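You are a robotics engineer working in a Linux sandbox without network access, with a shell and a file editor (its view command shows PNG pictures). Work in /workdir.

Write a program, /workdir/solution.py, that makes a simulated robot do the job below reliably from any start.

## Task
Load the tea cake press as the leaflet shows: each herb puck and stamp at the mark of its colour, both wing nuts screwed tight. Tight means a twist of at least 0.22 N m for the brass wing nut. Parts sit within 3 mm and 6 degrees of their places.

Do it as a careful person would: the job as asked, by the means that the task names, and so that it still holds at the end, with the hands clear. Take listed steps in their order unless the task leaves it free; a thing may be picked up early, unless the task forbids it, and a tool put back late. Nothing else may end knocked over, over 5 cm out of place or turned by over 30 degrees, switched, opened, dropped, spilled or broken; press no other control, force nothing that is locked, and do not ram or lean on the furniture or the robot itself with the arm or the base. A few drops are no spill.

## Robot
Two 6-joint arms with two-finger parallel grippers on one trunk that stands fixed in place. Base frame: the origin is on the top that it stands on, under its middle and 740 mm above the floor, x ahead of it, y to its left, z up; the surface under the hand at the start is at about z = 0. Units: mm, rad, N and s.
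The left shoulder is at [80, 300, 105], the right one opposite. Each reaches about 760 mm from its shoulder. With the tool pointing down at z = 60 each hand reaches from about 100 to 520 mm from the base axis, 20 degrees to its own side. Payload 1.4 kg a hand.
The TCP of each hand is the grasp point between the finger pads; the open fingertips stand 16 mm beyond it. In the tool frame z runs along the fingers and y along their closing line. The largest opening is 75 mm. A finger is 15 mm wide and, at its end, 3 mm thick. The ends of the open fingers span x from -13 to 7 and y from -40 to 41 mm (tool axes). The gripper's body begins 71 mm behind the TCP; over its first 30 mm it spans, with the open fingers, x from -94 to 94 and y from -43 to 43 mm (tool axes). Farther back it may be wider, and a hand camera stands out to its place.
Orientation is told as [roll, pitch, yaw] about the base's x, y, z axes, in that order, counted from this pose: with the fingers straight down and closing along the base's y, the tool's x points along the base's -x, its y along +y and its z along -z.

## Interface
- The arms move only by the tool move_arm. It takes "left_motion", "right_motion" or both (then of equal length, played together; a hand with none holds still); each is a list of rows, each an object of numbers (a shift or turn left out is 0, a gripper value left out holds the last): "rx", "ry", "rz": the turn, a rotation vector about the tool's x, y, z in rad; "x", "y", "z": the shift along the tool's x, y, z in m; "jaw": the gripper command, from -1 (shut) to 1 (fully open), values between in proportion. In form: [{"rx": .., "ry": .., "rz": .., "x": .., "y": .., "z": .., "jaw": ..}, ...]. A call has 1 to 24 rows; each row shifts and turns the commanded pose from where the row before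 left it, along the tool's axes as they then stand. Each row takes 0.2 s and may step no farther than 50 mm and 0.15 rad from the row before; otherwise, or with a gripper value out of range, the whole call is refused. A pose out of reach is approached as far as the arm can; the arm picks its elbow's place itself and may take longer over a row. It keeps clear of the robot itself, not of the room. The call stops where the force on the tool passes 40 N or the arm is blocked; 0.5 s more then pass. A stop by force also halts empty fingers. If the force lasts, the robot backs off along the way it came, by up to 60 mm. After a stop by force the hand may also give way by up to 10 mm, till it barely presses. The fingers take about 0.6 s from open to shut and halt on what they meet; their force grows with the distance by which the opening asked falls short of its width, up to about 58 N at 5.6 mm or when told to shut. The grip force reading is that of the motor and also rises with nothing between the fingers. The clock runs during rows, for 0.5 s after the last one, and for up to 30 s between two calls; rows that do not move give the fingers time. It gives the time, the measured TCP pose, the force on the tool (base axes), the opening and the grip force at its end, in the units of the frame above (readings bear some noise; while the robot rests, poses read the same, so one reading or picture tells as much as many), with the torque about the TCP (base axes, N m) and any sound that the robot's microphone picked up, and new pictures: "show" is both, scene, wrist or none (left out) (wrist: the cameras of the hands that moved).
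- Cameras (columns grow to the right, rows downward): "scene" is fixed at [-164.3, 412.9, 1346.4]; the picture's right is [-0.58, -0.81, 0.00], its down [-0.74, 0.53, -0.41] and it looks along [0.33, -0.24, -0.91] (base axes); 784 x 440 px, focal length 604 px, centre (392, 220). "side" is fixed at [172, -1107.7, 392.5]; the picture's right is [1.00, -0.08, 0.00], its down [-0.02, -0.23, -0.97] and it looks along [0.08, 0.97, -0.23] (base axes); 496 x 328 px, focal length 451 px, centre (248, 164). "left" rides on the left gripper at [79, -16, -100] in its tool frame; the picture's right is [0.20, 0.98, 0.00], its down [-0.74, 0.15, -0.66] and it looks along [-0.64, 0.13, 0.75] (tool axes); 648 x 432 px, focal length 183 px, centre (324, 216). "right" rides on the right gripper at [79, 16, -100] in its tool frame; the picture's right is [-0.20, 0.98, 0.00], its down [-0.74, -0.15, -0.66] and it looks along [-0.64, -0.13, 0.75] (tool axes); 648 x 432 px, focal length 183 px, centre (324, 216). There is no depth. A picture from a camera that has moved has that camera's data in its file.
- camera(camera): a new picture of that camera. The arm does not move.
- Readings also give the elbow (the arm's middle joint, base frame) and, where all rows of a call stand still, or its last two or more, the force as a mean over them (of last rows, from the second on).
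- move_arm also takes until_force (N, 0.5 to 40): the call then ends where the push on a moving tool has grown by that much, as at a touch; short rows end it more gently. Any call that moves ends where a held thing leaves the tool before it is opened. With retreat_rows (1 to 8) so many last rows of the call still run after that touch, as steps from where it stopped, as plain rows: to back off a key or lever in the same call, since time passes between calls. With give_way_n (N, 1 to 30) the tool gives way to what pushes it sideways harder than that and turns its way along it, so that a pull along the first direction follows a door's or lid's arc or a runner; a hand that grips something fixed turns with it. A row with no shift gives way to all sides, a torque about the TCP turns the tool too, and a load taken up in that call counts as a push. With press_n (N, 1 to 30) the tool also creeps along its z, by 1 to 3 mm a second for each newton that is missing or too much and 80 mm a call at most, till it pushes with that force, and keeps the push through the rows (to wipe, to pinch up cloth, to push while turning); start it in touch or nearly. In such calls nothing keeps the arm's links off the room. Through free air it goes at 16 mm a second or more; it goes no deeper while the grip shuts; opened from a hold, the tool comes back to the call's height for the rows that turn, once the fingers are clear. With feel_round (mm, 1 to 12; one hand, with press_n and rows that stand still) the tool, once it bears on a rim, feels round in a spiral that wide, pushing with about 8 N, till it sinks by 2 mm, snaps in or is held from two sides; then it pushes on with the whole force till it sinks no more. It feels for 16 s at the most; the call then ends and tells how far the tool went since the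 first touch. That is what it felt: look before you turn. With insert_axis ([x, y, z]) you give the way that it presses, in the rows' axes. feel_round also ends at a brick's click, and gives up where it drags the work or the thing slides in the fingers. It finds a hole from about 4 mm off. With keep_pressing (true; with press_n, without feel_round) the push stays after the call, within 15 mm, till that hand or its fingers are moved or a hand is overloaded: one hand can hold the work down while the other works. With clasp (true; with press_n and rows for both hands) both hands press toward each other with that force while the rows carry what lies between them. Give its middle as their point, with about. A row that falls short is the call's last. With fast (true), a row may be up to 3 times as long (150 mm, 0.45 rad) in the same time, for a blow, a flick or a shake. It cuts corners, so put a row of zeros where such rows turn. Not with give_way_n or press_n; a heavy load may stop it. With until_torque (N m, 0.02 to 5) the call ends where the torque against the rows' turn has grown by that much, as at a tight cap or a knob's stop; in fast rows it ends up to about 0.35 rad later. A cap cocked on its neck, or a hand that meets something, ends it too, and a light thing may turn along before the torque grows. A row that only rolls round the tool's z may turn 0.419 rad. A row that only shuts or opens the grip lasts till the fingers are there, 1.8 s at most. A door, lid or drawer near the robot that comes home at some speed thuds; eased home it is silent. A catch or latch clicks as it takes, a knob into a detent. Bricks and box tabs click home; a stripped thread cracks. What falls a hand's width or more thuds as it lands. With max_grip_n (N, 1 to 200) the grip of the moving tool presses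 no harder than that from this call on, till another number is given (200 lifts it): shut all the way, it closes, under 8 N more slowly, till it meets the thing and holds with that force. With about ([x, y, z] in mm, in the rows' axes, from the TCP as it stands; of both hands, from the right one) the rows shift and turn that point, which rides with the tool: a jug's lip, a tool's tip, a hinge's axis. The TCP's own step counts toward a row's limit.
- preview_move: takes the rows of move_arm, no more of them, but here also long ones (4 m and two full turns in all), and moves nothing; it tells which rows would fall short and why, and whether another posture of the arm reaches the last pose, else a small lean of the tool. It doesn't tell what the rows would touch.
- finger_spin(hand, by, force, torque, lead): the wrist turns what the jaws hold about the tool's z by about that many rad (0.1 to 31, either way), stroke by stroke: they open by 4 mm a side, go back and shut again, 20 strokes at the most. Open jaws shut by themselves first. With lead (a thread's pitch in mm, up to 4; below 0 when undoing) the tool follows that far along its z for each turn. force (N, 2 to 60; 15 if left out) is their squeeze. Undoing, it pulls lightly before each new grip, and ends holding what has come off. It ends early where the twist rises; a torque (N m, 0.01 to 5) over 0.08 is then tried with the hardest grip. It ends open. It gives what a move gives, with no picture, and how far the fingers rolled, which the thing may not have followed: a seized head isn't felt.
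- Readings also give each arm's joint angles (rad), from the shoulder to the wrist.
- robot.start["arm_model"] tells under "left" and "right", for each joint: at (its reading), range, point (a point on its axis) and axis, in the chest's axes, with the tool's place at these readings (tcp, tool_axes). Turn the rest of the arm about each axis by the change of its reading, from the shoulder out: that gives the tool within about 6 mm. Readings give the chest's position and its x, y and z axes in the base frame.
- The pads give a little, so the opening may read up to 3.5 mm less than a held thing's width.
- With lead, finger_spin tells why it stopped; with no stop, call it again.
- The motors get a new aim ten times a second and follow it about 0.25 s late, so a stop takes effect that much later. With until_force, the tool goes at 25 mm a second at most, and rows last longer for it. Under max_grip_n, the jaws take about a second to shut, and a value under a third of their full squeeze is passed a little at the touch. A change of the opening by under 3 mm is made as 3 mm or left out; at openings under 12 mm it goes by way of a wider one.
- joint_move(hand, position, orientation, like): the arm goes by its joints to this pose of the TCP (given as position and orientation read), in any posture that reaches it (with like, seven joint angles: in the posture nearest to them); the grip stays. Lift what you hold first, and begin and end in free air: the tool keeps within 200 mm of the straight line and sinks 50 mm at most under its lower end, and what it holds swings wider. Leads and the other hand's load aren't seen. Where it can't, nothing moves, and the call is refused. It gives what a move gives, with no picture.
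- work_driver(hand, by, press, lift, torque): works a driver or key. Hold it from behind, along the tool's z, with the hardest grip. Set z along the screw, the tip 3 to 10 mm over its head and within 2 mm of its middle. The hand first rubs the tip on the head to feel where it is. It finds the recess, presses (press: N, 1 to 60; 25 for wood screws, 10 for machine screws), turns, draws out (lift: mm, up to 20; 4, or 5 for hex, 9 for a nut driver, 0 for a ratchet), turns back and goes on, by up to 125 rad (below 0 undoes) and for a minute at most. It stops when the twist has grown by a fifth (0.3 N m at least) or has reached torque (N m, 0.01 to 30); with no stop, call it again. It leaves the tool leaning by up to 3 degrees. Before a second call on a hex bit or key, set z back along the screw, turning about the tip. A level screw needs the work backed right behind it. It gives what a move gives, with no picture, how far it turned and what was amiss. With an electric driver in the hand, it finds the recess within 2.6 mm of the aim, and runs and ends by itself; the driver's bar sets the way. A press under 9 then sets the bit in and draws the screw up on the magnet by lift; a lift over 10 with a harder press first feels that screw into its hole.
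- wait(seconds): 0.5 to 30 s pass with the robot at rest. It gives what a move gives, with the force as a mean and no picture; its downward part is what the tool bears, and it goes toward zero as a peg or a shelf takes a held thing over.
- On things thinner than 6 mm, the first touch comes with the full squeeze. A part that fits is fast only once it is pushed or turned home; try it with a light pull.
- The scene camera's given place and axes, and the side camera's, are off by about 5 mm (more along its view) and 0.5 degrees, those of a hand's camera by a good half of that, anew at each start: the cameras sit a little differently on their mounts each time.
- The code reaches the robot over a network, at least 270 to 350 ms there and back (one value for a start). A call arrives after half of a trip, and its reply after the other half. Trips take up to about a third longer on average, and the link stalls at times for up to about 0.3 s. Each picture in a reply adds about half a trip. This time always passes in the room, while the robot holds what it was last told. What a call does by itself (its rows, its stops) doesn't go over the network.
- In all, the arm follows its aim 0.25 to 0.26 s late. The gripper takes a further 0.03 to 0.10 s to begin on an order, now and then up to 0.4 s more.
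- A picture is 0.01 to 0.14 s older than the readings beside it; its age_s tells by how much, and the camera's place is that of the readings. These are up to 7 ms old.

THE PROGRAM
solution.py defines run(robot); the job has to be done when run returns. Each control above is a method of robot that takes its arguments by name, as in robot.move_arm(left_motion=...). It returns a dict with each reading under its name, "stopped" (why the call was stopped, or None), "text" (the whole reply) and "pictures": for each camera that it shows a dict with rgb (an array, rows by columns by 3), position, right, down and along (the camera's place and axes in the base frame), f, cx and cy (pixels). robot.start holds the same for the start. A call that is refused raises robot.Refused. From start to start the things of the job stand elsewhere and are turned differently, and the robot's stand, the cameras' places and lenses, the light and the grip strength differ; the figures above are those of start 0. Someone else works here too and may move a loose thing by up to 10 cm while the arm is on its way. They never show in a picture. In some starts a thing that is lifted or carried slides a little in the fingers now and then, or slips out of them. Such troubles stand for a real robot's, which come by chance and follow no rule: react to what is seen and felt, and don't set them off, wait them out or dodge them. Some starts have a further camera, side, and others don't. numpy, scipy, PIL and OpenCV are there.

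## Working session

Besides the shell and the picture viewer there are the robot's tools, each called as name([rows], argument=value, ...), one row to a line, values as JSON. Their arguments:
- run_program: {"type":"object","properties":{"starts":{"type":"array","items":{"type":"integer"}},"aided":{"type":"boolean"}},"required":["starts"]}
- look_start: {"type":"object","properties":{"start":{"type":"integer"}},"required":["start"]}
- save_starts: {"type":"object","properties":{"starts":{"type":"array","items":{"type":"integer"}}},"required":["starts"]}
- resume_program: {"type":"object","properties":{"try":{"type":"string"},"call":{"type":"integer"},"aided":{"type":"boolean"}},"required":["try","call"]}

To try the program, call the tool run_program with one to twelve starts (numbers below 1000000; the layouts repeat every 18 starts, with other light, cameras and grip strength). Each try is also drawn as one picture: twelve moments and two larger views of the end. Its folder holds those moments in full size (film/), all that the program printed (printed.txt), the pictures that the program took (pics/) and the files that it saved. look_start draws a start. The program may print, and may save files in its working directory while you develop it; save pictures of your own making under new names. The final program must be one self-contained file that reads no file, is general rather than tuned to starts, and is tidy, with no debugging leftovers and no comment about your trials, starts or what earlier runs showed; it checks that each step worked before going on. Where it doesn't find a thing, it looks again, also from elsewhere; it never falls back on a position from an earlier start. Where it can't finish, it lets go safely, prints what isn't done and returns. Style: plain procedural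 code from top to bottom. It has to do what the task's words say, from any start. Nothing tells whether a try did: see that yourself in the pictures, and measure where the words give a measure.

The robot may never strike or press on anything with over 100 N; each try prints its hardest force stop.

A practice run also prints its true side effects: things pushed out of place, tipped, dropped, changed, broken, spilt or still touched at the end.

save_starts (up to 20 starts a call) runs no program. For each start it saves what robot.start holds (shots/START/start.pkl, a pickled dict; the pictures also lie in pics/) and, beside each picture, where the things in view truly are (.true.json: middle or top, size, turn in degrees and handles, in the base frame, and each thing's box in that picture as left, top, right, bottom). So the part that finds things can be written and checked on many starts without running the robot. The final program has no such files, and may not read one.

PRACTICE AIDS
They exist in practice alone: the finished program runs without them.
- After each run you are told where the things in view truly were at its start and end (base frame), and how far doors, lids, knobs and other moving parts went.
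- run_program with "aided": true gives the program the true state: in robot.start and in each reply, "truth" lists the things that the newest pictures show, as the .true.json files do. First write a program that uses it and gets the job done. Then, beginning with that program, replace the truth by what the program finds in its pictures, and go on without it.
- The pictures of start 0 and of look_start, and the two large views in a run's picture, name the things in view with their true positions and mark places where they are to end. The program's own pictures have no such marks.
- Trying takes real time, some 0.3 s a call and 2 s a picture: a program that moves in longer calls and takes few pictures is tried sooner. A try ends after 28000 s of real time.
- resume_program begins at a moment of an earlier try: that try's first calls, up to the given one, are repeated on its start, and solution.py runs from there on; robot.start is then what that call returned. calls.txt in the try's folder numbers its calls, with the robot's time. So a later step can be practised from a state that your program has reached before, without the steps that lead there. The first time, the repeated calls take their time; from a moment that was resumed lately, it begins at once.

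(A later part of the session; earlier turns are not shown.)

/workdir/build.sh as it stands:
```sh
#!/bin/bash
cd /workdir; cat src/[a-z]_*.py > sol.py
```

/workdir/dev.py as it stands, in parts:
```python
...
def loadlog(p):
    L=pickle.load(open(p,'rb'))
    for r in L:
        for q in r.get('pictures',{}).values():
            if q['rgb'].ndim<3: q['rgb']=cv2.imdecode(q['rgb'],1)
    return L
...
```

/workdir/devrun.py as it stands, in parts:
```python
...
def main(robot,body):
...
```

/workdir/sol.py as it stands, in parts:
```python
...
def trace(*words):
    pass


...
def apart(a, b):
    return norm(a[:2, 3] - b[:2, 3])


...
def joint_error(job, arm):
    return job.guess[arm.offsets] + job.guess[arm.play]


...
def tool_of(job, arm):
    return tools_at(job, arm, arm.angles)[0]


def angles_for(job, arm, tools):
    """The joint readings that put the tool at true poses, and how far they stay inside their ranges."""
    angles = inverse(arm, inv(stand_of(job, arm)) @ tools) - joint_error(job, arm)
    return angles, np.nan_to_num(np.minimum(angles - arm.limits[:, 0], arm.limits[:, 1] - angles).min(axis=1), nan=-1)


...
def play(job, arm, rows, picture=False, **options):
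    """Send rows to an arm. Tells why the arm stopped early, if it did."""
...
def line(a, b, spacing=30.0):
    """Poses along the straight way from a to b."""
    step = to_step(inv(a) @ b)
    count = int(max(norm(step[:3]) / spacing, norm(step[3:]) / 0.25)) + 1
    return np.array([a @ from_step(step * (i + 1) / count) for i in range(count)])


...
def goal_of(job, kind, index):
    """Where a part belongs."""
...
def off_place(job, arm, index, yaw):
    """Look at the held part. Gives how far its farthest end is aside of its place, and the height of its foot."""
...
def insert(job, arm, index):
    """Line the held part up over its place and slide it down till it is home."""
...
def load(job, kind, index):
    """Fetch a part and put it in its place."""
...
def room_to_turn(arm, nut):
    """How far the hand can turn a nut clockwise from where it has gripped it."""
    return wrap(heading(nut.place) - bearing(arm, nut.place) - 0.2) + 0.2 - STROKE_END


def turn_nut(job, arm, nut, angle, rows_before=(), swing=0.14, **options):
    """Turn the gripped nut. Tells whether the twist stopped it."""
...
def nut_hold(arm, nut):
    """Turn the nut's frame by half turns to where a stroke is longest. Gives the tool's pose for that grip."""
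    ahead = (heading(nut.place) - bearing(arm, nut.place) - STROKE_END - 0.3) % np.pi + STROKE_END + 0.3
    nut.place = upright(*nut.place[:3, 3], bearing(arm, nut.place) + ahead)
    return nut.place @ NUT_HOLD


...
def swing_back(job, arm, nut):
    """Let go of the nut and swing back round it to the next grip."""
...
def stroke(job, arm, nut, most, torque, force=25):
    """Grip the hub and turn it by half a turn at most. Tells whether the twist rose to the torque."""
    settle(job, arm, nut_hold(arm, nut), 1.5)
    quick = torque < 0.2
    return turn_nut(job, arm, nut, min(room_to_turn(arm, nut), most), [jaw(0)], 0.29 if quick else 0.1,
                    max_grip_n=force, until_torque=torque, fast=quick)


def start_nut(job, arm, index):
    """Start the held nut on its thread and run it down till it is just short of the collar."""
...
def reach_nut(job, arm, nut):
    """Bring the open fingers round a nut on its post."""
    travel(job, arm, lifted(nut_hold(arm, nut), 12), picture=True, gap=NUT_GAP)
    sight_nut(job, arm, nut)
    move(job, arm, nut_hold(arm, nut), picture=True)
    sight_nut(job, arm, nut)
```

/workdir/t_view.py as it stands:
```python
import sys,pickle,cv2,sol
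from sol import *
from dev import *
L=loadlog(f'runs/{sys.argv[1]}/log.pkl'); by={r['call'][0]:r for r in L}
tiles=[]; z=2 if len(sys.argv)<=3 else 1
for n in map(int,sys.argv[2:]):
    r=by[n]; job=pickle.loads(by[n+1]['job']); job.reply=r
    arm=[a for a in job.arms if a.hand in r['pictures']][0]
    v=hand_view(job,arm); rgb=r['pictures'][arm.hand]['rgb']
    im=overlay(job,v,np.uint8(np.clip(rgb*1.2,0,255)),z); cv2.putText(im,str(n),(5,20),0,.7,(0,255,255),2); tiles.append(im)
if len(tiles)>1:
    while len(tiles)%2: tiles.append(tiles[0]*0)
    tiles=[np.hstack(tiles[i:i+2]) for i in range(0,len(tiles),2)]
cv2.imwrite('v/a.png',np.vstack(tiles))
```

View /workdir/start0/pics/000_scene.png

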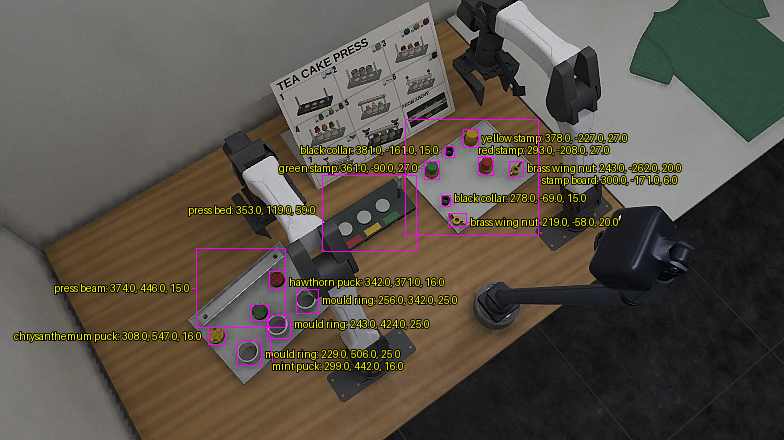

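```bash
cd /workdir; ls runs/012_start1 runs/012_start1/film; grep -v "candidate\| part \| landmark " runs/012_start1/trace.txt | head -70 | cut -c1-200
```

```text
runs/012_start1:
calls.txt
film
film.png
log.pkl
pics
printed.txt
solution.py
trace.txt

runs/012_start1/film:
00_358s.png
01_378s.png
02_378s.png
03_403s.png
04_427s.png
05_456s.png
06_456s.png
07_481s.png
08_507s.png
09_535s.png
10_535s.png
11_555s.png
155 plans [np.float64(3.1), np.float64(inf)]
156 > move_arm left 12  [270.9 -87.8 75.6] F [2.2 -3.7 0.2] Mz 0.03 gap 38.60 0.00 
157 > move_arm left 2  [273.7 -87.8 58.8] F [0.9 -1.8 1.0] Mz -0.01 gap 38.60 0.00 
158 > move_arm left 2  [273.9 -88.2 34.6] F [-1.6 0.6 0.6] Mz -0.01 gap 38.60 0.10 
159 > move_arm left 1 {'max_grip_n': 40} [274.5 -87.9 33.7] F [-0.7 1.1 -0.4] Mz 0.02 gap 18.80 34.70 
159 gripped nut 18.80 [0.4 0.5 -0.5 | -0.2 -0.1 0.0]
160 > move_arm left 2  [274.0 -86.5 51.8] F [-0.5 0.0 -1.9] Mz -0.01 gap 18.80 34.60 
161 > move_arm left 19  [410.7 166.2 154.8] F [-0.4 0.3 -0.1] Mz -0.02 gap 18.70 34.30 
161 TRUTH nut [-102.9 -1.9 130.0] tilt 2 yaw 160.00
161 held nut 0.45 0.46 1.00 0.69 [-0.5 -0.3 -1.5 | 0.2 -1.0 -0.2] [0.8 -0.1 -2.6 | 0.2 -1.5 -0.2]
161 ERR [-2.0 1.6 26.2 | 0.0 -1.1 0.1]
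162 > move_arm left 2  [412.2 163.8 146.1] F [-1.2 0.1 -1.0] Mz 0.01 gap 18.70 33.80 
162 TRUTH collar [-102.2 -0.1 92.0] tilt 0 yaw 158.00
162 TRUTH nut [-105.3 0.0 122.0] tilt 1 yaw 160.00
162 held nut 0.51 0.52 1.00 0.69 [0.8 0.1 -0.7 | -0.1 -0.1 -0.1] [1.7 0.2 -1.4 | -0.1 -0.5 -0.1]
162 ERR [0.8 -0.1 16.8 | -0.0 -0.5 -0.1]
163 > move_arm left 3 {'until_force': 12} [410.7 163.6 138.5] F [1.6 -0.8 9.6] Mz 0.05 gap 18.70 34.30 
163 TRUTH collar [-102.2 -0.1 92.0] tilt 0 yaw 158.00
163 TRUTH nut [-102.2 -0.1 115.0] tilt 0 yaw 160.00
163 held nut 0.49 0.48 1.00 0.69 [0.2 0.0 -0.4 | -0.1 0.6 -0.1] [0.5 0.0 -0.6 | -0.2 0.6 -0.2]
163 ERR [-0.6 -0.9 8.9 | -0.5 0.6 -0.2]
163 inserted 1.06 0.40
164 > move_arm left 1  [410.5 162.9 138.2] F [0.3 0.5 11.6] Mz 0.01 gap 18.70 34.50 
164 TRUTH collar [-102.2 -0.1 92.0] tilt 0 yaw 158.00
164 TRUTH nut [-102.2 -0.1 115.0] tilt 0 yaw 160.00
165 > move_arm left 13 {'until_torque': 0.25} [415.9 162.8 137.5] F [1.1 0.7 7.9] Mz 0.03 gap 18.70 34.70 
165 TRUTH collar [-102.2 -0.1 92.0] tilt 0 yaw 158.00
165 TRUTH nut [-102.2 -0.1 115.0] tilt 0 yaw 71.00
166 > move_arm left 11 {'fast': True} [411.0 157.7 133.6] F [-2.1 0.6 -0.4] Mz 0.01 gap 59.70 0.10 
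166 TRUTH collar [-102.2 -0.1 92.0] tilt 0 yaw 158.00
166 TRUTH nut [-102.2 -0.1 115.0] tilt 0 yaw 71.00
166 nut 0.59 [0.1 -1.1 0.5 | -0.1 -0.1 -0.1] [-101.5 1.4 114.8] 0.49
167 > move_arm left 1  [411.3 158.2 135.0] F [-4.6 1.2 -2.6] Mz -0.06 gap 59.70 0.00 
167 TRUTH collar [-102.2 -0.1 92.0] tilt 0 yaw 158.00
167 TRUTH nut [-102.2 -0.1 115.0] tilt 0 yaw 71.00
168 > move_arm left 13 {'max_grip_n': 25, 'until_torque': 0.15, 'fast': True} [415.7 162.0 134.0] F [3.3 -2.4 2.1] Mz 0.07 gap 19.00 23.60 
168 TRUTH collar [-102.2 -0.1 92.0] tilt 0 yaw 158.00
168 TRUTH nut [-102.2 -0.1 114.0] tilt 0 yaw -109.00
169 > move_arm left 11 {'fast': True} [413.2 157.4 134.1] F [-2.5 0.9 -0.2] Mz 0.02 gap 60.10 0.00 
169 TRUTH collar [-102.2 -0.1 92.0] tilt 0 yaw 158.00
169 TRUTH nut [-102.2 -0.1 114.0] tilt 0 yaw -109.00
169 nut 0.56 [0.0 0.1 0.1 | -0.1 -0.1 -0.1] [-101.4 1.4 114.2] 1.49
170 > move_arm left 1  [412.0 158.1 134.0] F [4.0 -1.8 1.4] Mz 0.00 gap 60.10 0.00 
170 TRUTH collar [-102.2 -0.1 92.0] tilt 0 yaw 158.00
170 TRUTH nut [-102.2 -0.1 114.0] tilt 0 yaw -109.00
171 > move_arm left 13 {'max_grip_n': 25, 'until_torque': 0.15, 'fast': True} [415.6 162.2 132.9] F [1.1 0.9 -0.4] Mz 0.03 gap 19.00 23.10 
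171 TRUTH collar [-102.2 -0.1 92.0] tilt 0 yaw 158.00
171 TRUTH nut [-102.2 -0.1 113.0] tilt 0 yaw 71.00
172 > move_arm left 11 {'fast': True} [412.7 157.2 133.5] F [-2.7 0.6 -1.1] Mz 0.01 gap 60.00 0.00 
172 TRUTH collar [-102.2 -0.1 92.0] tilt 0 yaw 158.00
172 TRUTH nut [-102.2 -0.1 113.0] tilt 0 yaw 71.00
172 nut 0.59 [0.9 0.0 0.2 | -0.0 -0.1 0.5] [-101.9 0.7 113.6] 2.49
173 > move_arm left 1  [411.8 158.9 133.9] F [0.3 -0.2 -0.6] Mz -0.01 gap 60.00 0.10 
173 TRUTH collar [-102.2 -0.1 92.0] tilt 0 yaw 158.00
173 TRUTH nut [-102.2 -0.1 113.0] tilt 0 yaw 71.00
174 > move_arm left 13 {'max_grip_n': 25, 'until_torque': 0.15, 'fast': True} [415.8 162.7 132.1] F [-4.1 1.4 -0.1] Mz 0.08 gap 19.00 22.60 
174 TRUTH collar [-102.2 -0.1 92.0] tilt 0 yaw 158.00
174 TRUTH nut [-102.2 -0.1 112.0] tilt 0 yaw -109.00
175 > move_arm left 11 {'fast': True} [413.5 158.5 131.8] F [2.0 -0.2 1.1] Mz 0.01 gap 59.80 0.00 
175 TRUTH collar [-102.2 -0.1 92.0] tilt 0 yaw 158.00
175 TRUTH nut [-102.2 -0.1 112.0] tilt 0 yaw -109.00
175 nut 0.57 [-1.1 -0.0 0.3 | -0.1 -0.1 -0.1] [-101.3 1.5 113.1] 3.50
176 > move_arm left 1  [411.6 158.2 133.8] F [-1.2 0.4 -1.7] Mz 0.01 gap 59.80 0.00 
176 TRUTH collar [-102.2 -0.1 92.0] tilt 0 yaw 158.00
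176 TRUTH nut [-102.2 -0.1 112.0] tilt 0 yaw -109.00
177 > move_arm left 13 {'max_grip_n': 25, 'until_torque': 0.15, 'fast': True} [415.7 162.0 132.5] F [-5.3 3.3 0.5] Mz 0.05 gap 19.00 22.20 
177 TRUTH collar [-102.2 -0.1 92.0] tilt 0 yaw 158.00
177 TRUTH nut [-102.2 -0.1 112.0] tilt 0 yaw 71.00
178 > move_arm left 11 {'fast': True} [412.7 155.9 133.7] F [-1.0 0.3 0.3] Mz -0.02 gap 60.50 0.10 
178 TRUTH collar [-102.2 -0.1 92.0] tilt 0 yaw 158.00
```

```bash
cd /workdir; ./build.sh; cat resume.txt
```

```text
008_start1 155
```

resume_program(try="008_start1", call=155, aided=true)

```text
start 1: the program ran to its end; ended at 411 s after 28 calls; force stops 0; side effects: press nut is still touched; picture: runs/013_start1/film.png
truly, at the start (base frame, mm): press bed middle [317.0, 130.0, 59.0], turned -160.0 degrees; mould ring middle [298.0, 506.0, 25.0], turned -114.0 degrees; hawthorn puck middle [304.0, 339.0, 16.0], turned 67.0 degrees; red stamp middle [366.0, -141.0, 27.0], turned 35.0 degrees; mould ring middle [265.0, 430.0, 25.0], turned -114.0 degrees; chrysanthemum puck middle [363.0, 477.0, 16.0], turned -114.0 degrees; yellow stamp middle [398.0, -237.0, 27.0], turned -37.0 degrees; mould ring middle [231.0, 354.0, 25.0], turned -114.0 degrees; mint puck middle [330.0, 402.0, 16.0], turned -114.0 degrees; green stamp middle [366.0, -80.0, 27.0], turned -145.0 degrees; press beam middle [386.0, 376.0, 15.0], turned -114.0 degrees; black collar middle [220.0, -98.0, 15.0], turned 153.0 degrees; black collar middle [313.0, -162.0, 15.0], turned 63.0 degrees; brass wing nut middle [276.0, -81.0, 20.0], turned 73.0 degrees; brass wing nut middle [327.0, -228.0, 20.0], turned 169.0 degrees; mould board middle [320.0, 406.0, 6.0], turned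 -114.0 degrees
truly, at the end (base frame, mm): press bed middle [317.0, 130.0, 59.0], turned -160.0 degrees; mould ring middle [317.0, 131.0, 35.0], turned 82.0 degrees; red stamp middle [369.0, 149.0, 59.0], turned 63.0 degrees; mould ring middle [368.0, 149.0, 35.0], turned 100.0 degrees; yellow stamp middle [317.0, 131.0, 59.0], turned 25.0 degrees; mould ring middle [266.0, 112.0, 35.0], turned -119.0 degrees; green stamp middle [265.0, 112.0, 59.0], turned 114.0 degrees; press beam middle [318.0, 130.0, 85.0], turned -160.0 degrees; black collar middle [413.0, 165.0, 99.0], turned 158.0 degrees; black collar middle [221.0, 97.0, 99.0], turned 44.0 degrees; brass wing nut middle [418.0, 167.0, 130.0], turned 161.0 degrees; brass wing nut middle [327.0, -228.0, 20.0], turned 169.0 degrees; press leaflet middle [582.0, -9.0, 133.0], turned -95.0 degrees; stamp board middle [316.0, -165.0, 6.0], turned -78.0 degrees; mould board middle [320.0, 406.0, 6.0], turned -114.0 degrees
Traceback (most recent call last):
  File "solution.py", line 17, in body
    for i in (0,1): load(job,'nut',i)
                    ~~~~^^^^^^^^^^^^^
  File "/workdir/sol.py", line 1332, in load
    insert(job, arm, index)
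    ~~~~~~^^^^^^^^^^^^^^^^^
  File "/workdir/sol.py", line 1281, in insert
    raise Mishap(f"the {kind} did not go in")
sol.Mishap: the nut did not go in
calls 183 pics 26 real 131 s clock 410.3
```

```bash
cd /workdir; cat runs/013_start1/trace.txt | cut -c1-200 | grep -v candidate | head -90
```

```text
155 plans [np.float64(3.1), np.float64(inf)]
156 > move_arm left 12  [271.1 -87.5 75.6] F [1.5 -2.4 -0.2] Mz 0.02 gap 38.60 0.00 
156 landmark board 0.91 0.83 8.21 [0.1 -3.7 3.3 | -0.2 0.3 0.0]
156 part nut None 0.64 1.00 1.00 [-0.8 -0.1 -0.4 | -0.5 0.7 1.2]
157 > move_arm left 2  [273.4 -88.7 58.8] F [0.6 -1.4 1.3] Mz -0.01 gap 38.60 0.00 
157 landmark board 0.92 0.81 1.93 [-0.1 -1.1 -0.0 | -0.1 -0.0 0.1]
157 part nut None 0.68 1.00 1.00 [0.2 0.1 -0.0 | -0.1 -0.5 -0.4]
158 > move_arm left 2  [273.3 -87.4 33.7] F [1.4 -1.5 1.3] Mz -0.02 gap 38.60 0.00 
159 > move_arm left 1 {'max_grip_n': 40} [273.8 -87.5 32.9] F [-0.9 0.5 1.4] Mz 0.00 gap 18.80 38.50 
159 gripped nut 18.80 [0.3 0.0 -0.1 | -0.2 -0.5 -0.0]
160 > move_arm left 2  [273.5 -86.4 51.4] F [-0.3 -0.7 -2.2] Mz 0.04 gap 18.80 38.60 
161 > move_arm left 19  [411.8 165.1 154.8] F [2.2 -1.6 0.4] Mz 0.01 gap 18.80 39.00 
161 TRUTH nut [-102.5 -1.0 134.0] tilt 0 yaw 159.00
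161 landmark bed 0.69 0.19 27.58 [-2.5 1.8 -3.7 | 0.4 -0.5 1.0]
161 held nut 0.47 0.46 1.00 0.65 [0.3 0.0 0.2 | -0.1 0.0 -0.8] [0.1 -0.0 0.3 | -0.2 0.8 -0.8]
161 ERR [-2.6 -1.6 32.4 | 0.7 -0.1 -1.6]
162 > move_arm left 2  [415.0 166.0 139.9] F [0.0 0.2 0.9] Mz -0.03 gap 18.80 38.30 
162 TRUTH collar [-102.2 -0.1 92.0] tilt 0 yaw 158.00
162 TRUTH nut [-106.6 -0.6 119.0] tilt 1 yaw 160.00
162 landmark bed 0.67 0.19 2.61 [-0.6 0.5 -0.7 | 0.1 -0.1 0.1]
162 held nut 0.43 0.43 1.00 0.65 [-0.1 -0.1 0.0 | -0.1 0.6 -0.0] [-0.4 -0.2 0.3 | -0.4 0.8 -0.0]
162 ERR [-0.0 0.1 17.9 | 0.3 0.5 -0.3]
163 > move_arm left 3 {'until_force': 12} [413.7 166.5 138.9] F [-3.5 0.7 -2.0] Mz 0.02 gap 18.80 38.60 stopped in row 3 (left hand): the force on the tool changed by as much as was asked; the command
163 TRUTH collar [-102.2 -0.1 92.0] tilt 0 yaw 158.00
163 TRUTH nut [-106.0 -1.8 118.0] tilt 1 yaw 160.00
163 landmark bed 0.65 0.18 4.48 [-0.3 0.7 -0.8 | 0.2 -0.2 0.1]
163 held nut 0.48 0.49 1.00 0.65 [-0.2 0.0 0.1 | -0.1 0.2 -0.2] [-0.3 -0.1 0.2 | -0.5 0.5 -0.3]
163 ERR [-1.4 0.0 17.4 | -0.1 -0.4 -0.3]
163 inserted 1.41 8.85
164 > move_arm left 2  [413.8 166.2 138.4] F [-3.0 0.6 2.6] Mz 0.00 gap 18.80 38.50 
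164 TRUTH collar [-102.2 -0.1 92.0] tilt 0 yaw 158.00
164 TRUTH nut [-106.0 -1.8 118.0] tilt 1 yaw 161.00
164 landmark bed 0.66 0.18 2.15 [0.0 0.1 -0.5 | 0.0 -0.1 0.0]
164 held nut 0.48 0.49 1.00 0.65 [0.1 -0.0 -0.1 | -0.1 -0.0 0.0] [0.1 -0.1 -0.1 | -0.4 0.0 -0.0]
164 ERR [-1.3 -0.2 17.2 | -0.2 0.1 0.0]
165 > move_arm left 2  [414.1 166.4 138.3] F [-3.3 1.2 4.3] Mz -0.03 gap 18.80 39.00 
165 TRUTH collar [-102.2 -0.1 92.0] tilt 0 yaw 158.00
165 TRUTH nut [-106.0 -1.8 118.0] tilt 1 yaw 161.00
165 landmark bed 0.66 0.18 1.26 [-0.3 -0.1 -0.3 | 0.0 -0.1 0.0]
165 held nut 0.47 0.46 1.00 0.65 [0.1 -0.0 -0.0 | -0.1 -0.0 0.0] [0.1 -0.1 -0.1 | -0.3 -0.0 -0.0]
165 ERR [-1.1 -0.2 17.2 | -0.3 0.2 0.1]
166 > move_arm left 2  [413.9 165.9 138.0] F [-0.5 -0.1 7.8] Mz 0.02 gap 18.80 38.80 
166 TRUTH collar [-102.2 -0.1 92.0] tilt 0 yaw 158.00
166 TRUTH nut [-106.0 -1.8 118.0] tilt 1 yaw 161.00
166 landmark bed 0.67 0.18 0.69 [0.2 -0.0 -0.3 | -0.0 -0.1 -0.1]
166 held nut 0.45 0.44 1.00 0.65 [-0.0 -0.0 0.0 | -0.1 0.1 -0.1] [-0.1 -0.1 0.0 | -0.5 0.4 -0.3]
166 ERR [-1.1 -0.4 17.1 | -0.3 0.3 0.0]
167 > move_arm left 3 {'until_force': 12} [412.3 165.9 138.3] F [-2.5 0.1 1.0] Mz 0.02 gap 18.90 33.80 stopped in row 3 (left hand): the force on the tool changed by as much as was asked; the commande
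167 TRUTH collar [-102.2 -0.1 92.0] tilt 0 yaw 158.00
167 TRUTH nut [-105.1 -2.2 117.0] tilt 3 yaw 161.00
167 landmark bed 0.66 0.18 1.52 [-0.1 0.7 -0.1 | 0.1 -0.1 0.1]
167 held nut 0.45 0.44 0.98 0.64 [0.0 0.1 0.1 | -0.2 1.7 0.1] [-0.5 -0.1 0.3 | -0.7 3.0 0.1]
167 ERR [-2.5 -0.6 17.0 | -0.5 1.3 0.0]
167 inserted 2.61 8.52
168 > move_arm left 2  [412.4 166.2 138.2] F [0.3 -0.6 5.5] Mz 0.01 gap 18.90 34.50 
168 TRUTH collar [-102.2 -0.1 92.0] tilt 0 yaw 158.00
168 TRUTH nut [-105.1 -2.2 118.0] tilt 2 yaw 161.00
168 landmark bed 0.65 0.19 2.22 [-0.8 0.1 -0.5 | 0.0 -0.0 0.1]
168 held nut 0.46 0.45 1.00 0.65 [-0.4 -0.1 0.2 | -0.2 0.9 -0.1] [-0.7 -0.2 0.4 | -0.4 1.2 -0.0]
168 ERR [-2.9 -0.9 17.1 | -0.6 1.5 -0.1]
169 > move_arm left 2  [412.3 165.7 137.8] F [0.0 0.8 9.8] Mz -0.05 gap 18.90 34.10 
169 TRUTH collar [-102.2 -0.1 92.0] tilt 0 yaw 158.00
169 TRUTH nut [-105.1 -2.2 118.0] tilt 1 yaw 161.00
169 landmark bed 0.65 0.19 2.32 [0.1 0.4 -0.6 | 0.0 -0.1 0.1]
169 held nut 0.39 0.39 1.00 0.65 [-0.2 -0.0 0.1 | -0.1 0.3 0.1] [-0.3 -0.1 0.2 | -0.1 0.4 0.2]
169 ERR [-2.7 -1.0 17.1 | -0.1 0.8 -0.1]
170 > move_arm left 2  [412.9 166.5 137.3] F [-4.8 1.7 8.0] Mz 0.01 gap 18.90 34.00 
170 TRUTH collar [-102.2 -0.1 92.0] tilt 0 yaw 158.00
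170 TRUTH nut [-105.1 -2.2 118.0] tilt 1 yaw 161.00
170 landmark bed 0.64 0.18 5.24 [-1.1 -0.2 -0.8 | 0.0 -0.0 0.1]
170 held nut 0.38 0.38 1.00 0.65 [-0.1 -0.0 0.0 | -0.0 0.3 0.0] [-0.2 -0.1 0.1 | -0.1 0.1 0.1]
170 ERR [-2.6 -0.9 17.0 | -0.2 0.7 0.0]
171 > move_arm left 3 {'until_force': 12} [410.1 167.0 138.2] F [-3.8 1.8 0.6] Mz -0.03 gap 18.90 34.60 stopped in row 2 (left hand): the force on the tool changed by as much as was asked; the command
171 TRUTH collar [-102.2 -0.1 92.0] tilt 0 yaw 158.00
171 TRUTH nut [-102.3 -3.2 118.0] tilt 2 yaw 161.00
171 landmark bed 0.65 0.19 1.95 [-0.1 0.5 0.3 | 0.2 -0.1 0.1]
171 held nut 0.42 0.42 1.00 0.66 [-0.1 -0.0 0.1 | -0.1 0.8 -0.0] [-0.3 -0.1 0.2 | -0.2 1.0 0.0]
171 ERR [-5.6 -1.3 17.3 | -0.4 1.5 -0.1]
171 inserted 5.75 8.82
172 > move_arm left 2  [413.7 165.8 138.0] F [-1.3 1.0 6.3] Mz -0.01 gap 18.90 34.50 
172 TRUTH collar [-102.2 -0.1 92.0] tilt 0 yaw 158.00
172 TRUTH nut [-106.0 -1.8 118.0] tilt 1 yaw 161.00
172 landmark bed 0.66 0.18 1.04 [-0.2 0.5 -0.3 | 0.1 -0.0 0.0]
172 held nut 0.46 0.46 0.95 0.66 [-0.4 -0.1 0.3 | -0.0 -0.2 0.1] [-0.8 -0.2 0.5 | -0.0 -0.0 0.1]
172 ERR [-1.8 -1.0 17.4 | -0.2 0.3 0.1]
173 > move_arm left 2  [414.3 167.0 137.6] F [0.0 -0.5 10.0] Mz 0.01 gap 18.90 34.50 
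173 TRUTH collar [-102.2 -0.1 92.0] tilt 0 yaw 158.00
173 TRUTH nut [-106.0 -1.8 118.0] tilt 1 yaw 161.00
173 landmark bed 0.64 0.18 5.08 [-0.9 -0.5 -0.5 | 0.0 -0.1 0.2]
173 held nut 0.47 0.46 0.95 0.67 [-0.1 -0.1 0.1 | -0.1 0.1 -0.1] [-0.3 -0.1 0.2 | -0.2 0.2 -0.0]
```

```bash
cd /workdir; python t_view.py 013_start1 162; cat t_bedfit.py
```

```text
"""single-view bed fits from perturbed guesses: error at the held part, against truth"""
import sys,pickle,glob,os,cv2,sol,time
from sol import *
from dev import *
def cases(run):
    f=f'v/cases_{run}.pkl'
    if os.path.exists(f): return pickle.load(open(f,'rb'))
    L=loadlog(f'runs/{run}/log.pkl'); out=[]; last=None
    for r,nx in zip(L,L[1:]):
        if not r['pictures'] or 'job' not in nx or 'truth' not in r: continue
        job=pickle.loads(nx['job']); T=[tt(t)+(t,) for t in r['truth']]; bed=[t[2] for t in T if t[0]=='bed']
        for arm in job.arms:
            if arm.hand in r['pictures'] and arm.part is not None and bed and apart(tool_of(job,arm),job.bed.place)<115:
                p=tool_of(job,arm)@arm.grip; q=inv(job.bed.place)@p
                c=[t for t in T if t[0]==arm.part.kind and norm((inv(bed[0])@t[2])[:3,3]-q[:3,3])<14 and t[3]['tilt']<8]
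                if not c or last==(id(arm.part),arm.part.kind,round(q[0,3]/9),round(q[2,3]/9)): continue
                last=(id(arm.part),arm.part.kind,round(q[0,3]/9),round(q[2,3]/9))
                t=c[0][3]; mid=apply(inv(bed[0]),t['centre']); est=apply(q,(0,0,HEIGHT[arm.part.kind]/2))
                out.append((run,r['call'][0],nx['job'],arm.hand,r['pictures'][arm.hand],mid,est-mid))
    pickle.dump(out,open(f,'wb')); return out
def setup(c):
    run,n,j,hand,pic,mid,e=c
    job=pickle.loads(j); arm=job.arms[hand=='right']; job.reply=dict(pictures={hand:pic})
    for (k,i),p in job.seated.items():
        if k!='nut':
            g=goal_of(job,k,i)
            if k=='ring': g[:2,3]=p.place[:2,3]
            p.place=g
    return job,arm
if __name__=='__main__':
    C=[c for run in sys.argv[1:] for c in cases(run)]; rng=np.random.default_rng(0); R=[]
    for c in C:
        job,arm=setup(c); E=[]; view=hand_view(job,arm)
        for k in range(4):
            job,arm=setup(c); b=job.bed
            job.guess[arm.stand[:3]]+=-job.bed.place[:3,:3]@c[6]+rng.normal(0,[3,3,3])*(k>0)
            job.doubt[arm.stand[:3],arm.stand[:3]]+=2.0**2
            job.doubt[arm.play,arm.play]=PLAY_SPREAD**2
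            aim(job,arm,view); ok=sight_landmark(job,arm,view,b)
            E.append(apply(inv(b.place)@tool_of(job,arm)@arm.grip,(0,0,HEIGHT[arm.part.kind]/2))-c[5]+(0 if ok else 20))
        E=np.array(E); R.append((arm.part.kind,norm(E[:,:2],axis=1),E[:,2]))
        if R[-1][1].max()>2.2: show(c[0],c[1],arm.hand,arm.part.kind,c[6],'xy',R[-1][1],'z',E[:,2])
    for k in HEIGHT:
        r=[x for x in R if x[0]==k]
        if r:
            xy=np.concatenate([x[1] for x in r]); z=np.concatenate([x[2] for x in r]); show(k,len(r),'xy med',np.median(xy),'p90',np.percentile(xy,90),'>2.5:',np.mean(xy>2.5),'z med',np.median(z),'iqr',np.subtract(*np.percentile(z,[75,25])))
```

View /workdir/v/a.png

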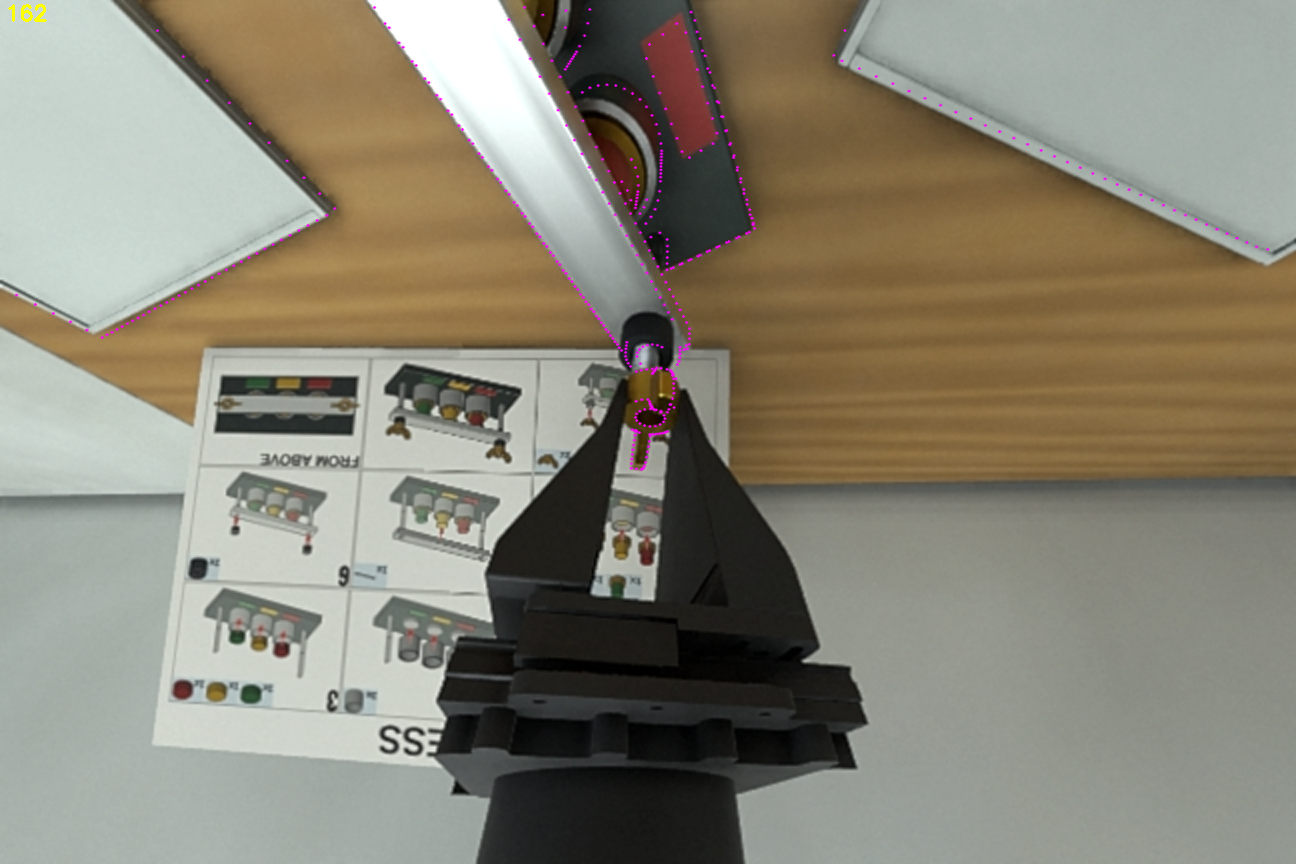

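```bash
cd /workdir; cat > solution.py <<'EOF'
import sys
sys.path.insert(0,'/workdir')
import devrun,sol,dev
from sol import *
def probe(job,arm,nut,limit):
    for k in range(6):
        tight=stroke(job,arm,nut,np.pi,0.21,58)
        if tight: break
        swing_back(job,arm,nut)
    for j in range(25):
        turn_nut(job,arm,nut,0.05)
        m=job.reply['left_moment'][2]; sol.trace('M',m,nut.turned/np.pi)
        if m>limit or 'crack' in job.reply['text'] or room_to_turn(arm,nut)<-0.3: break
    swing_back(job,arm,nut)
def body(job):
    arm=job.arms[0]
    for (k,i),p in job.seated.items():
        g=goal_of(job,k,i)
        if k=='ring': g[:2,3]=p.place[:2,3]
        p.place=g
    play(job,arm,[{}]*2,picture=True,press_n=8,feel_round=6)
    sol.trace(job.reply['text'][-900:])
    off_place(job,arm,0,0)
    play(job,arm,[],picture=True)
    off_place(job,arm,0,0)
    start_nut(job,arm,0)
    load(job,'nut',1)
    for i,limit in ((1,.3),(0,.45),(1,.5),(0,.6),(1,1.0)):
        nut=job.seated['nut',i]; sol.trace('STEP',i,limit)
        if apart(tool_of(job,arm),nut.place)>30: reach_nut(job,arm,nut)
        probe(job,arm,nut,limit)
def run(robot): devrun.main(robot,body)
EOF
echo "013_start1 163" > resume.txt; sed -n 160,166p runs/013_start1/calls.txt | cut -c1-150
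```

```text
160 369.1 s move_arm
161 373.9 s move_arm
162 375.5 s move_arm
163 377.3 s move_arm
164 378.9 s move_arm
165 380.5 s move_arm
166 382.1 s move_arm
```

resume_program(try="013_start1", call=163, aided=true)

```text
start 1: the program ran to its end; ended at 404 s after 5 calls; force stops 0; side effects: none; picture: runs/014_start1/film.png
truly, at the start (base frame, mm): press bed middle [317.0, 130.0, 59.0], turned -160.0 degrees; mould ring middle [298.0, 506.0, 25.0], turned -114.0 degrees; hawthorn puck middle [304.0, 339.0, 16.0], turned 67.0 degrees; red stamp middle [366.0, -141.0, 27.0], turned 35.0 degrees; mould ring middle [265.0, 430.0, 25.0], turned -114.0 degrees; chrysanthemum puck middle [363.0, 477.0, 16.0], turned -114.0 degrees; yellow stamp middle [398.0, -237.0, 27.0], turned -37.0 degrees; mould ring middle [231.0, 354.0, 25.0], turned -114.0 degrees; mint puck middle [330.0, 402.0, 16.0], turned -114.0 degrees; green stamp middle [366.0, -80.0, 27.0], turned -145.0 degrees; press beam middle [386.0, 376.0, 15.0], turned -114.0 degrees; black collar middle [220.0, -98.0, 15.0], turned 153.0 degrees; black collar middle [313.0, -162.0, 15.0], turned 63.0 degrees; brass wing nut middle [276.0, -81.0, 20.0], turned 73.0 degrees; brass wing nut middle [327.0, -228.0, 20.0], turned 169.0 degrees; mould board middle [320.0, 406.0, 6.0], turned -114.0 degrees
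truly, at the end (base frame, mm): press bed middle [317.0, 131.0, 59.0], turned -160.0 degrees; mould ring middle [317.0, 131.0, 35.0], turned 82.0 degrees; red stamp middle [368.0, 150.0, 59.0], turned 63.0 degrees; mould ring middle [368.0, 149.0, 35.0], turned 100.0 degrees; yellow stamp middle [317.0, 132.0, 59.0], turned 25.0 degrees; mould ring middle [266.0, 112.0, 35.0], turned -119.0 degrees; green stamp middle [265.0, 113.0, 59.0], turned 114.0 degrees; press beam middle [318.0, 131.0, 85.0], turned -160.0 degrees; black collar middle [413.0, 165.0, 99.0], turned 158.0 degrees; black collar middle [221.0, 97.0, 99.0], turned 44.0 degrees; brass wing nut middle [413.0, 165.0, 127.0], turned 72.0 degrees; brass wing nut middle [327.0, -228.0, 20.0], turned 169.0 degrees; press leaflet middle [582.0, -9.0, 133.0], turned -95.0 degrees; stamp board middle [316.0, -165.0, 6.0], turned -78.0 degrees; mould board middle [320.0, 406.0, 6.0], turned -114.0 degrees
Traceback (most recent call last):
  File "/workdir/sol.py", line 1109, in settle
    stopped = move(job, arm, goal, stride=15)
  File "/workdir/sol.py", line 954, in move
    rows = rows_through(arm, leaned(job, arm, line(tool_of(job, arm), goal)), stride)
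                             ~~~~~~^^^^^^^^^^^^^^^^^^^^^^^^^^^^^^^^^^^^^^^^^
  File "/workdir/sol.py", line 899, in leaned
    raise Mishap(f"the {arm.hand} arm cannot reach there")
sol.Mishap: the left arm cannot reach there
calls 168 pics 4 real 49 s clock 403.4
```

```bash
cd /workdir; cat runs/014_start1/trace.txt | cut -c1-400 | grep -v candidate | head -60;  python t_view.py 014_start1 165
```

```text
164 > move_arm left 3 {'press_n': 8, 'feel_round': 6} [412.1 168.0 138.0] F [0.1 -1.4 7.7] Mz 0.07 gap 18.80 38.90 
164 TRUTH collar [-102.2 -0.1 92.0] tilt 0 yaw 158.00
164 TRUTH nut [-105.1 -2.2 116.0] tilt 5 yaw 161.00
164 ft_position: [412.1, 168.0, 138.0]
left_orientation: [-0.026, -0.37, -0.34]
left_wrist_force: [0.1, -1.4, 7.7]
left_mean force: [-0.81, 0.86, 9.64]
left_moment: [-0.06, 0.0, 0.07]
left_finger_gap: 18.8
left_grasp_force: 38.9
left_joint angles: [0.347, 0.223, 0.0, 1.527, 1.021, 1.548, 0.007]
left_elbow: [133.9, 273.2, 363.1]
right_position: [247.5, -351.4, 170.9]
right_orientation: [0.005, 0.016, -0.216]
right_wrist_force: [0.1, 0.4, -0.7]
right_mean force: [-0.03, -0.02, -0.02]
right_moment: [0.0, 0.01, 0.0]
right_finger_gap: 34.2
right_grasp_force: 0.2
right_joint angles: [-0.262, -0.101, 0.0, 1.742, 1.517, 1.567, -0.045]
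right_elbow: [54.2, -298.1, 368.2]
left joints allow a turn about the tool's z of: [2.094, -2.094]
the left tool went since the first touch: [-0.9, 0.2, 0.0]
chest position: [0.0, 0.1, 105.0]
chest axes: [[1.0, 0.0, 0.0001], [0.0, 1.0, 0.0001], [-0.0001, -0.0001, 1.0]]
164 landmark bed 0.63 0.17 21.08 [2.7 -1.1 1.4 | -0.3 -0.0 -0.6]
164 held nut 0.47 0.47 1.00 0.65 [0.0 -0.0 0.0 | -0.2 -0.2 -0.1] [-0.2 -0.1 0.2 | -0.5 0.1 -0.3]
164 ERR [-2.1 -1.7 13.6 | 5.3 -3.7 140.3]
165 > move_arm left 1  [411.9 168.1 137.9] F [-0.5 -0.4 9.6] Mz 0.05 gap 18.80 38.20 
165 TRUTH collar [-102.2 -0.1 92.0] tilt 0 yaw 158.00
165 TRUTH nut [-105.1 -2.2 116.0] tilt 5 yaw 161.00
165 landmark bed 0.69 0.17 11.69 [0.4 -0.6 -0.0 | -0.4 0.1 -0.1]
165 held nut 0.46 0.45 1.00 0.65 [-0.2 -0.1 0.1 | -0.2 0.2 -0.2] [-0.4 -0.1 0.3 | -0.4 0.3 -0.3]
165 ERR [-2.4 -2.3 13.3 | 4.8 -4.2 140.3]
166 > move_arm left 1  [411.8 168.2 137.6] F [1.2 -0.8 14.1] Mz 0.00 gap 18.80 38.80 
166 TRUTH collar [-102.2 -0.1 92.0] tilt 0 yaw 158.00
166 TRUTH nut [-105.1 -2.2 116.0] tilt 5 yaw 161.00
167 > move_arm left 13 {'until_torque': 0.25} [415.2 167.2 132.6] F [-2.0 -0.6 6.8] Mz 0.07 gap 18.90 33.90 
167 TRUTH collar [-101.8 0.9 92.0] tilt 0 yaw 158.00
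167 TRUTH nut [-101.8 0.9 115.0] tilt 0 yaw 72.00
168 > move_arm left 11 {'fast': True} [416.7 165.4 133.8] F [0.9 0.0 0.4] Mz -0.01 gap 59.80 0.10  left hand out of reach, approached as far as the arm can: row 1 (row 1: the arm can't take that pose from this posture; short by 0.0 mm and 0.07 rad)
168 TRUTH collar [-101.8 0.9 92.0] tilt 0 yaw 158.00
168 TRUTH nut [-101.8 0.9 115.0] tilt 0 yaw 72.00
168 landmark bed 0.72 0.54 3.29 [3.1 0.9 0.2 | -0.0 -0.3 -0.2]
168 nut 0.58 [-1.3 -0.1 -2.2 | -0.1 0.0 1.6] [-103.6 -1.3 116.4] 0.50
```

View /workdir/v/a.png

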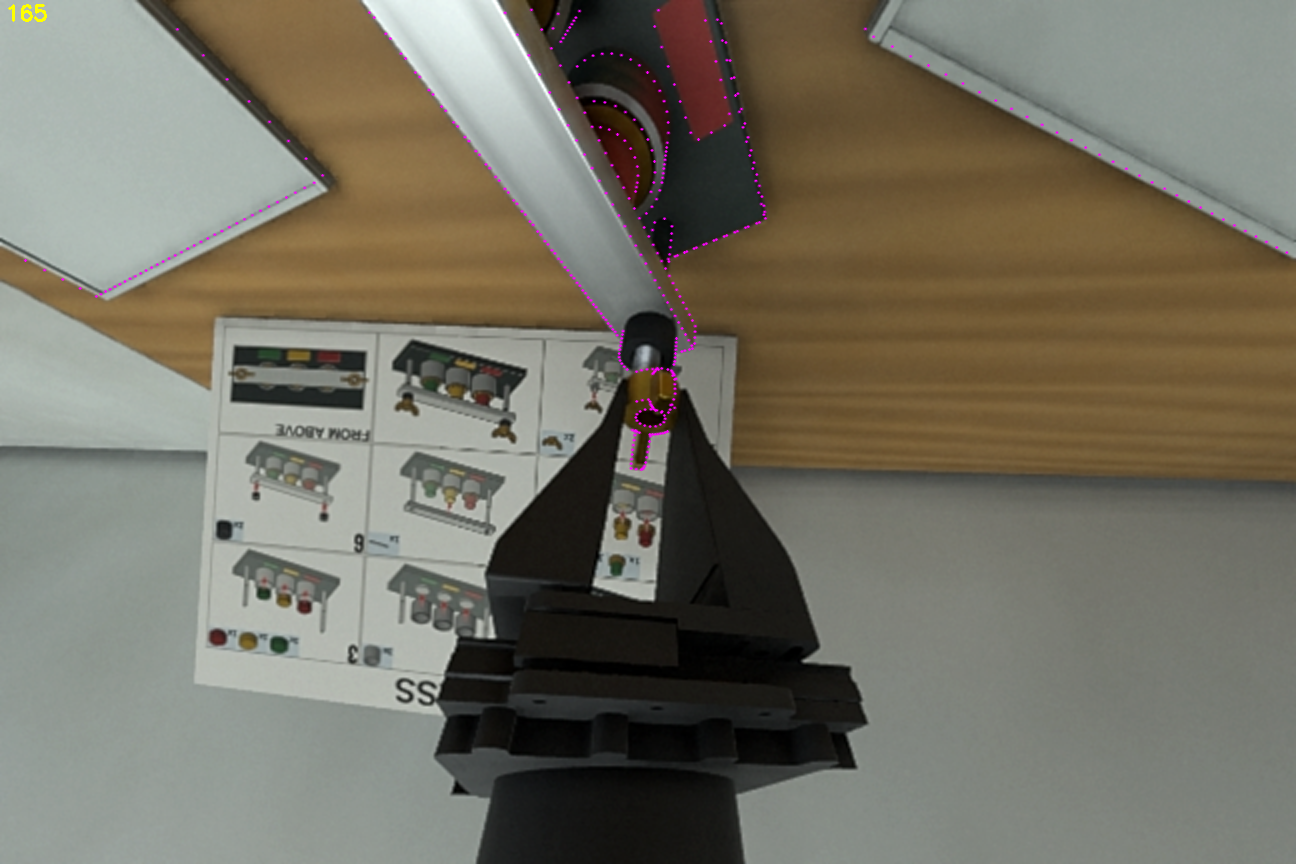

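```bash
cd /workdir; cat > t_x.py <<'EOF'
import pickle,sol
from sol import *
from dev import *
L=loadlog('runs/014_start1/log.pkl')
job=pickle.loads(L[-1]['job']); arm=job.arms[0]; nut=job.seated['nut',0]
print(arm.limits.T)
for r in L[:-1]: print(r['call'][0],r['left_joint angles'],r['left_orientation'])
g=nut_hold(arm,nut)
print(angles_for(job,arm,line(tool_of(job,arm),g)))
print(joint_error(job,arm))
EOF
python t_x.py
```

```text
[[-2.58 -1.54  0.03 -1.54  0.03 -2.06]
 [ 3.02  2.06  3.05  1.54  3.11  2.06]]
163 [0.356, 0.3, 0.0, 1.414, 1.127, 1.56, 0.005] [-0.012, -0.3, -0.349]
164 [0.347, 0.223, 0.0, 1.527, 1.021, 1.548, 0.007] [-0.026, -0.37, -0.34]
165 [0.347, 0.223, 0.0, 1.527, 1.023, 1.548, 0.007] [-0.026, -0.368, -0.34]
166 [0.347, 0.222, 0.0, 1.529, 1.021, 1.548, 0.007] [-0.026, -0.368, -0.34]
167 [0.309, 0.431, 0.0, 1.25, 1.475, 1.204, -1.614] [0.002, -0.367, -1.92]
168 [0.309, 0.429, 0.0, 1.248, 1.468, 1.197, -1.614] [0.014, -0.374, -1.925]
(array([[ 0.31,  0.46,  1.21,  1.55,  1.21, -1.87],
       [ 0.32,  0.49,  1.17,  1.63,  1.24, -2.11],
       [ 0.32,  0.51,  1.13,  1.7 ,  1.28, -2.36],
       [ 0.33,  0.53,  1.11,  1.75,  1.34, -2.59],
       [ 0.33,  0.54,  1.09,  1.78,  1.4 , -2.82],
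       [ 0.34,  0.55,  1.08,  1.8 ,  1.47, -3.05],
       [ 0.34,  0.54,  1.09,  1.79,  1.54,  3.01],
       [ 0.35,  0.53,  1.1 ,  1.77,  1.6 ,  2.78],
       [ 0.35,  0.52,  1.12,  1.73,  1.67,  2.55],
       [ 0.36,  0.5 ,  1.15,  1.68,  1.72,  2.32],
       [ 0.36,  0.47,  1.19,  1.61,  1.76,  2.08],
       [ 0.36,  0.44,  1.23,  1.53,  1.78,  1.84],
       [ 0.36,  0.41,  1.27,  1.45,  1.79,  1.59]]), array([-0.02, -0.1 , -0.3 , -0.53, -0.76, -0.99, -0.95, -0.72, -0.49, -0.26, -0.08,  0.  ,  0.09]))
[-0.    0.02 -0.    0.03  0.01  0.03]
```

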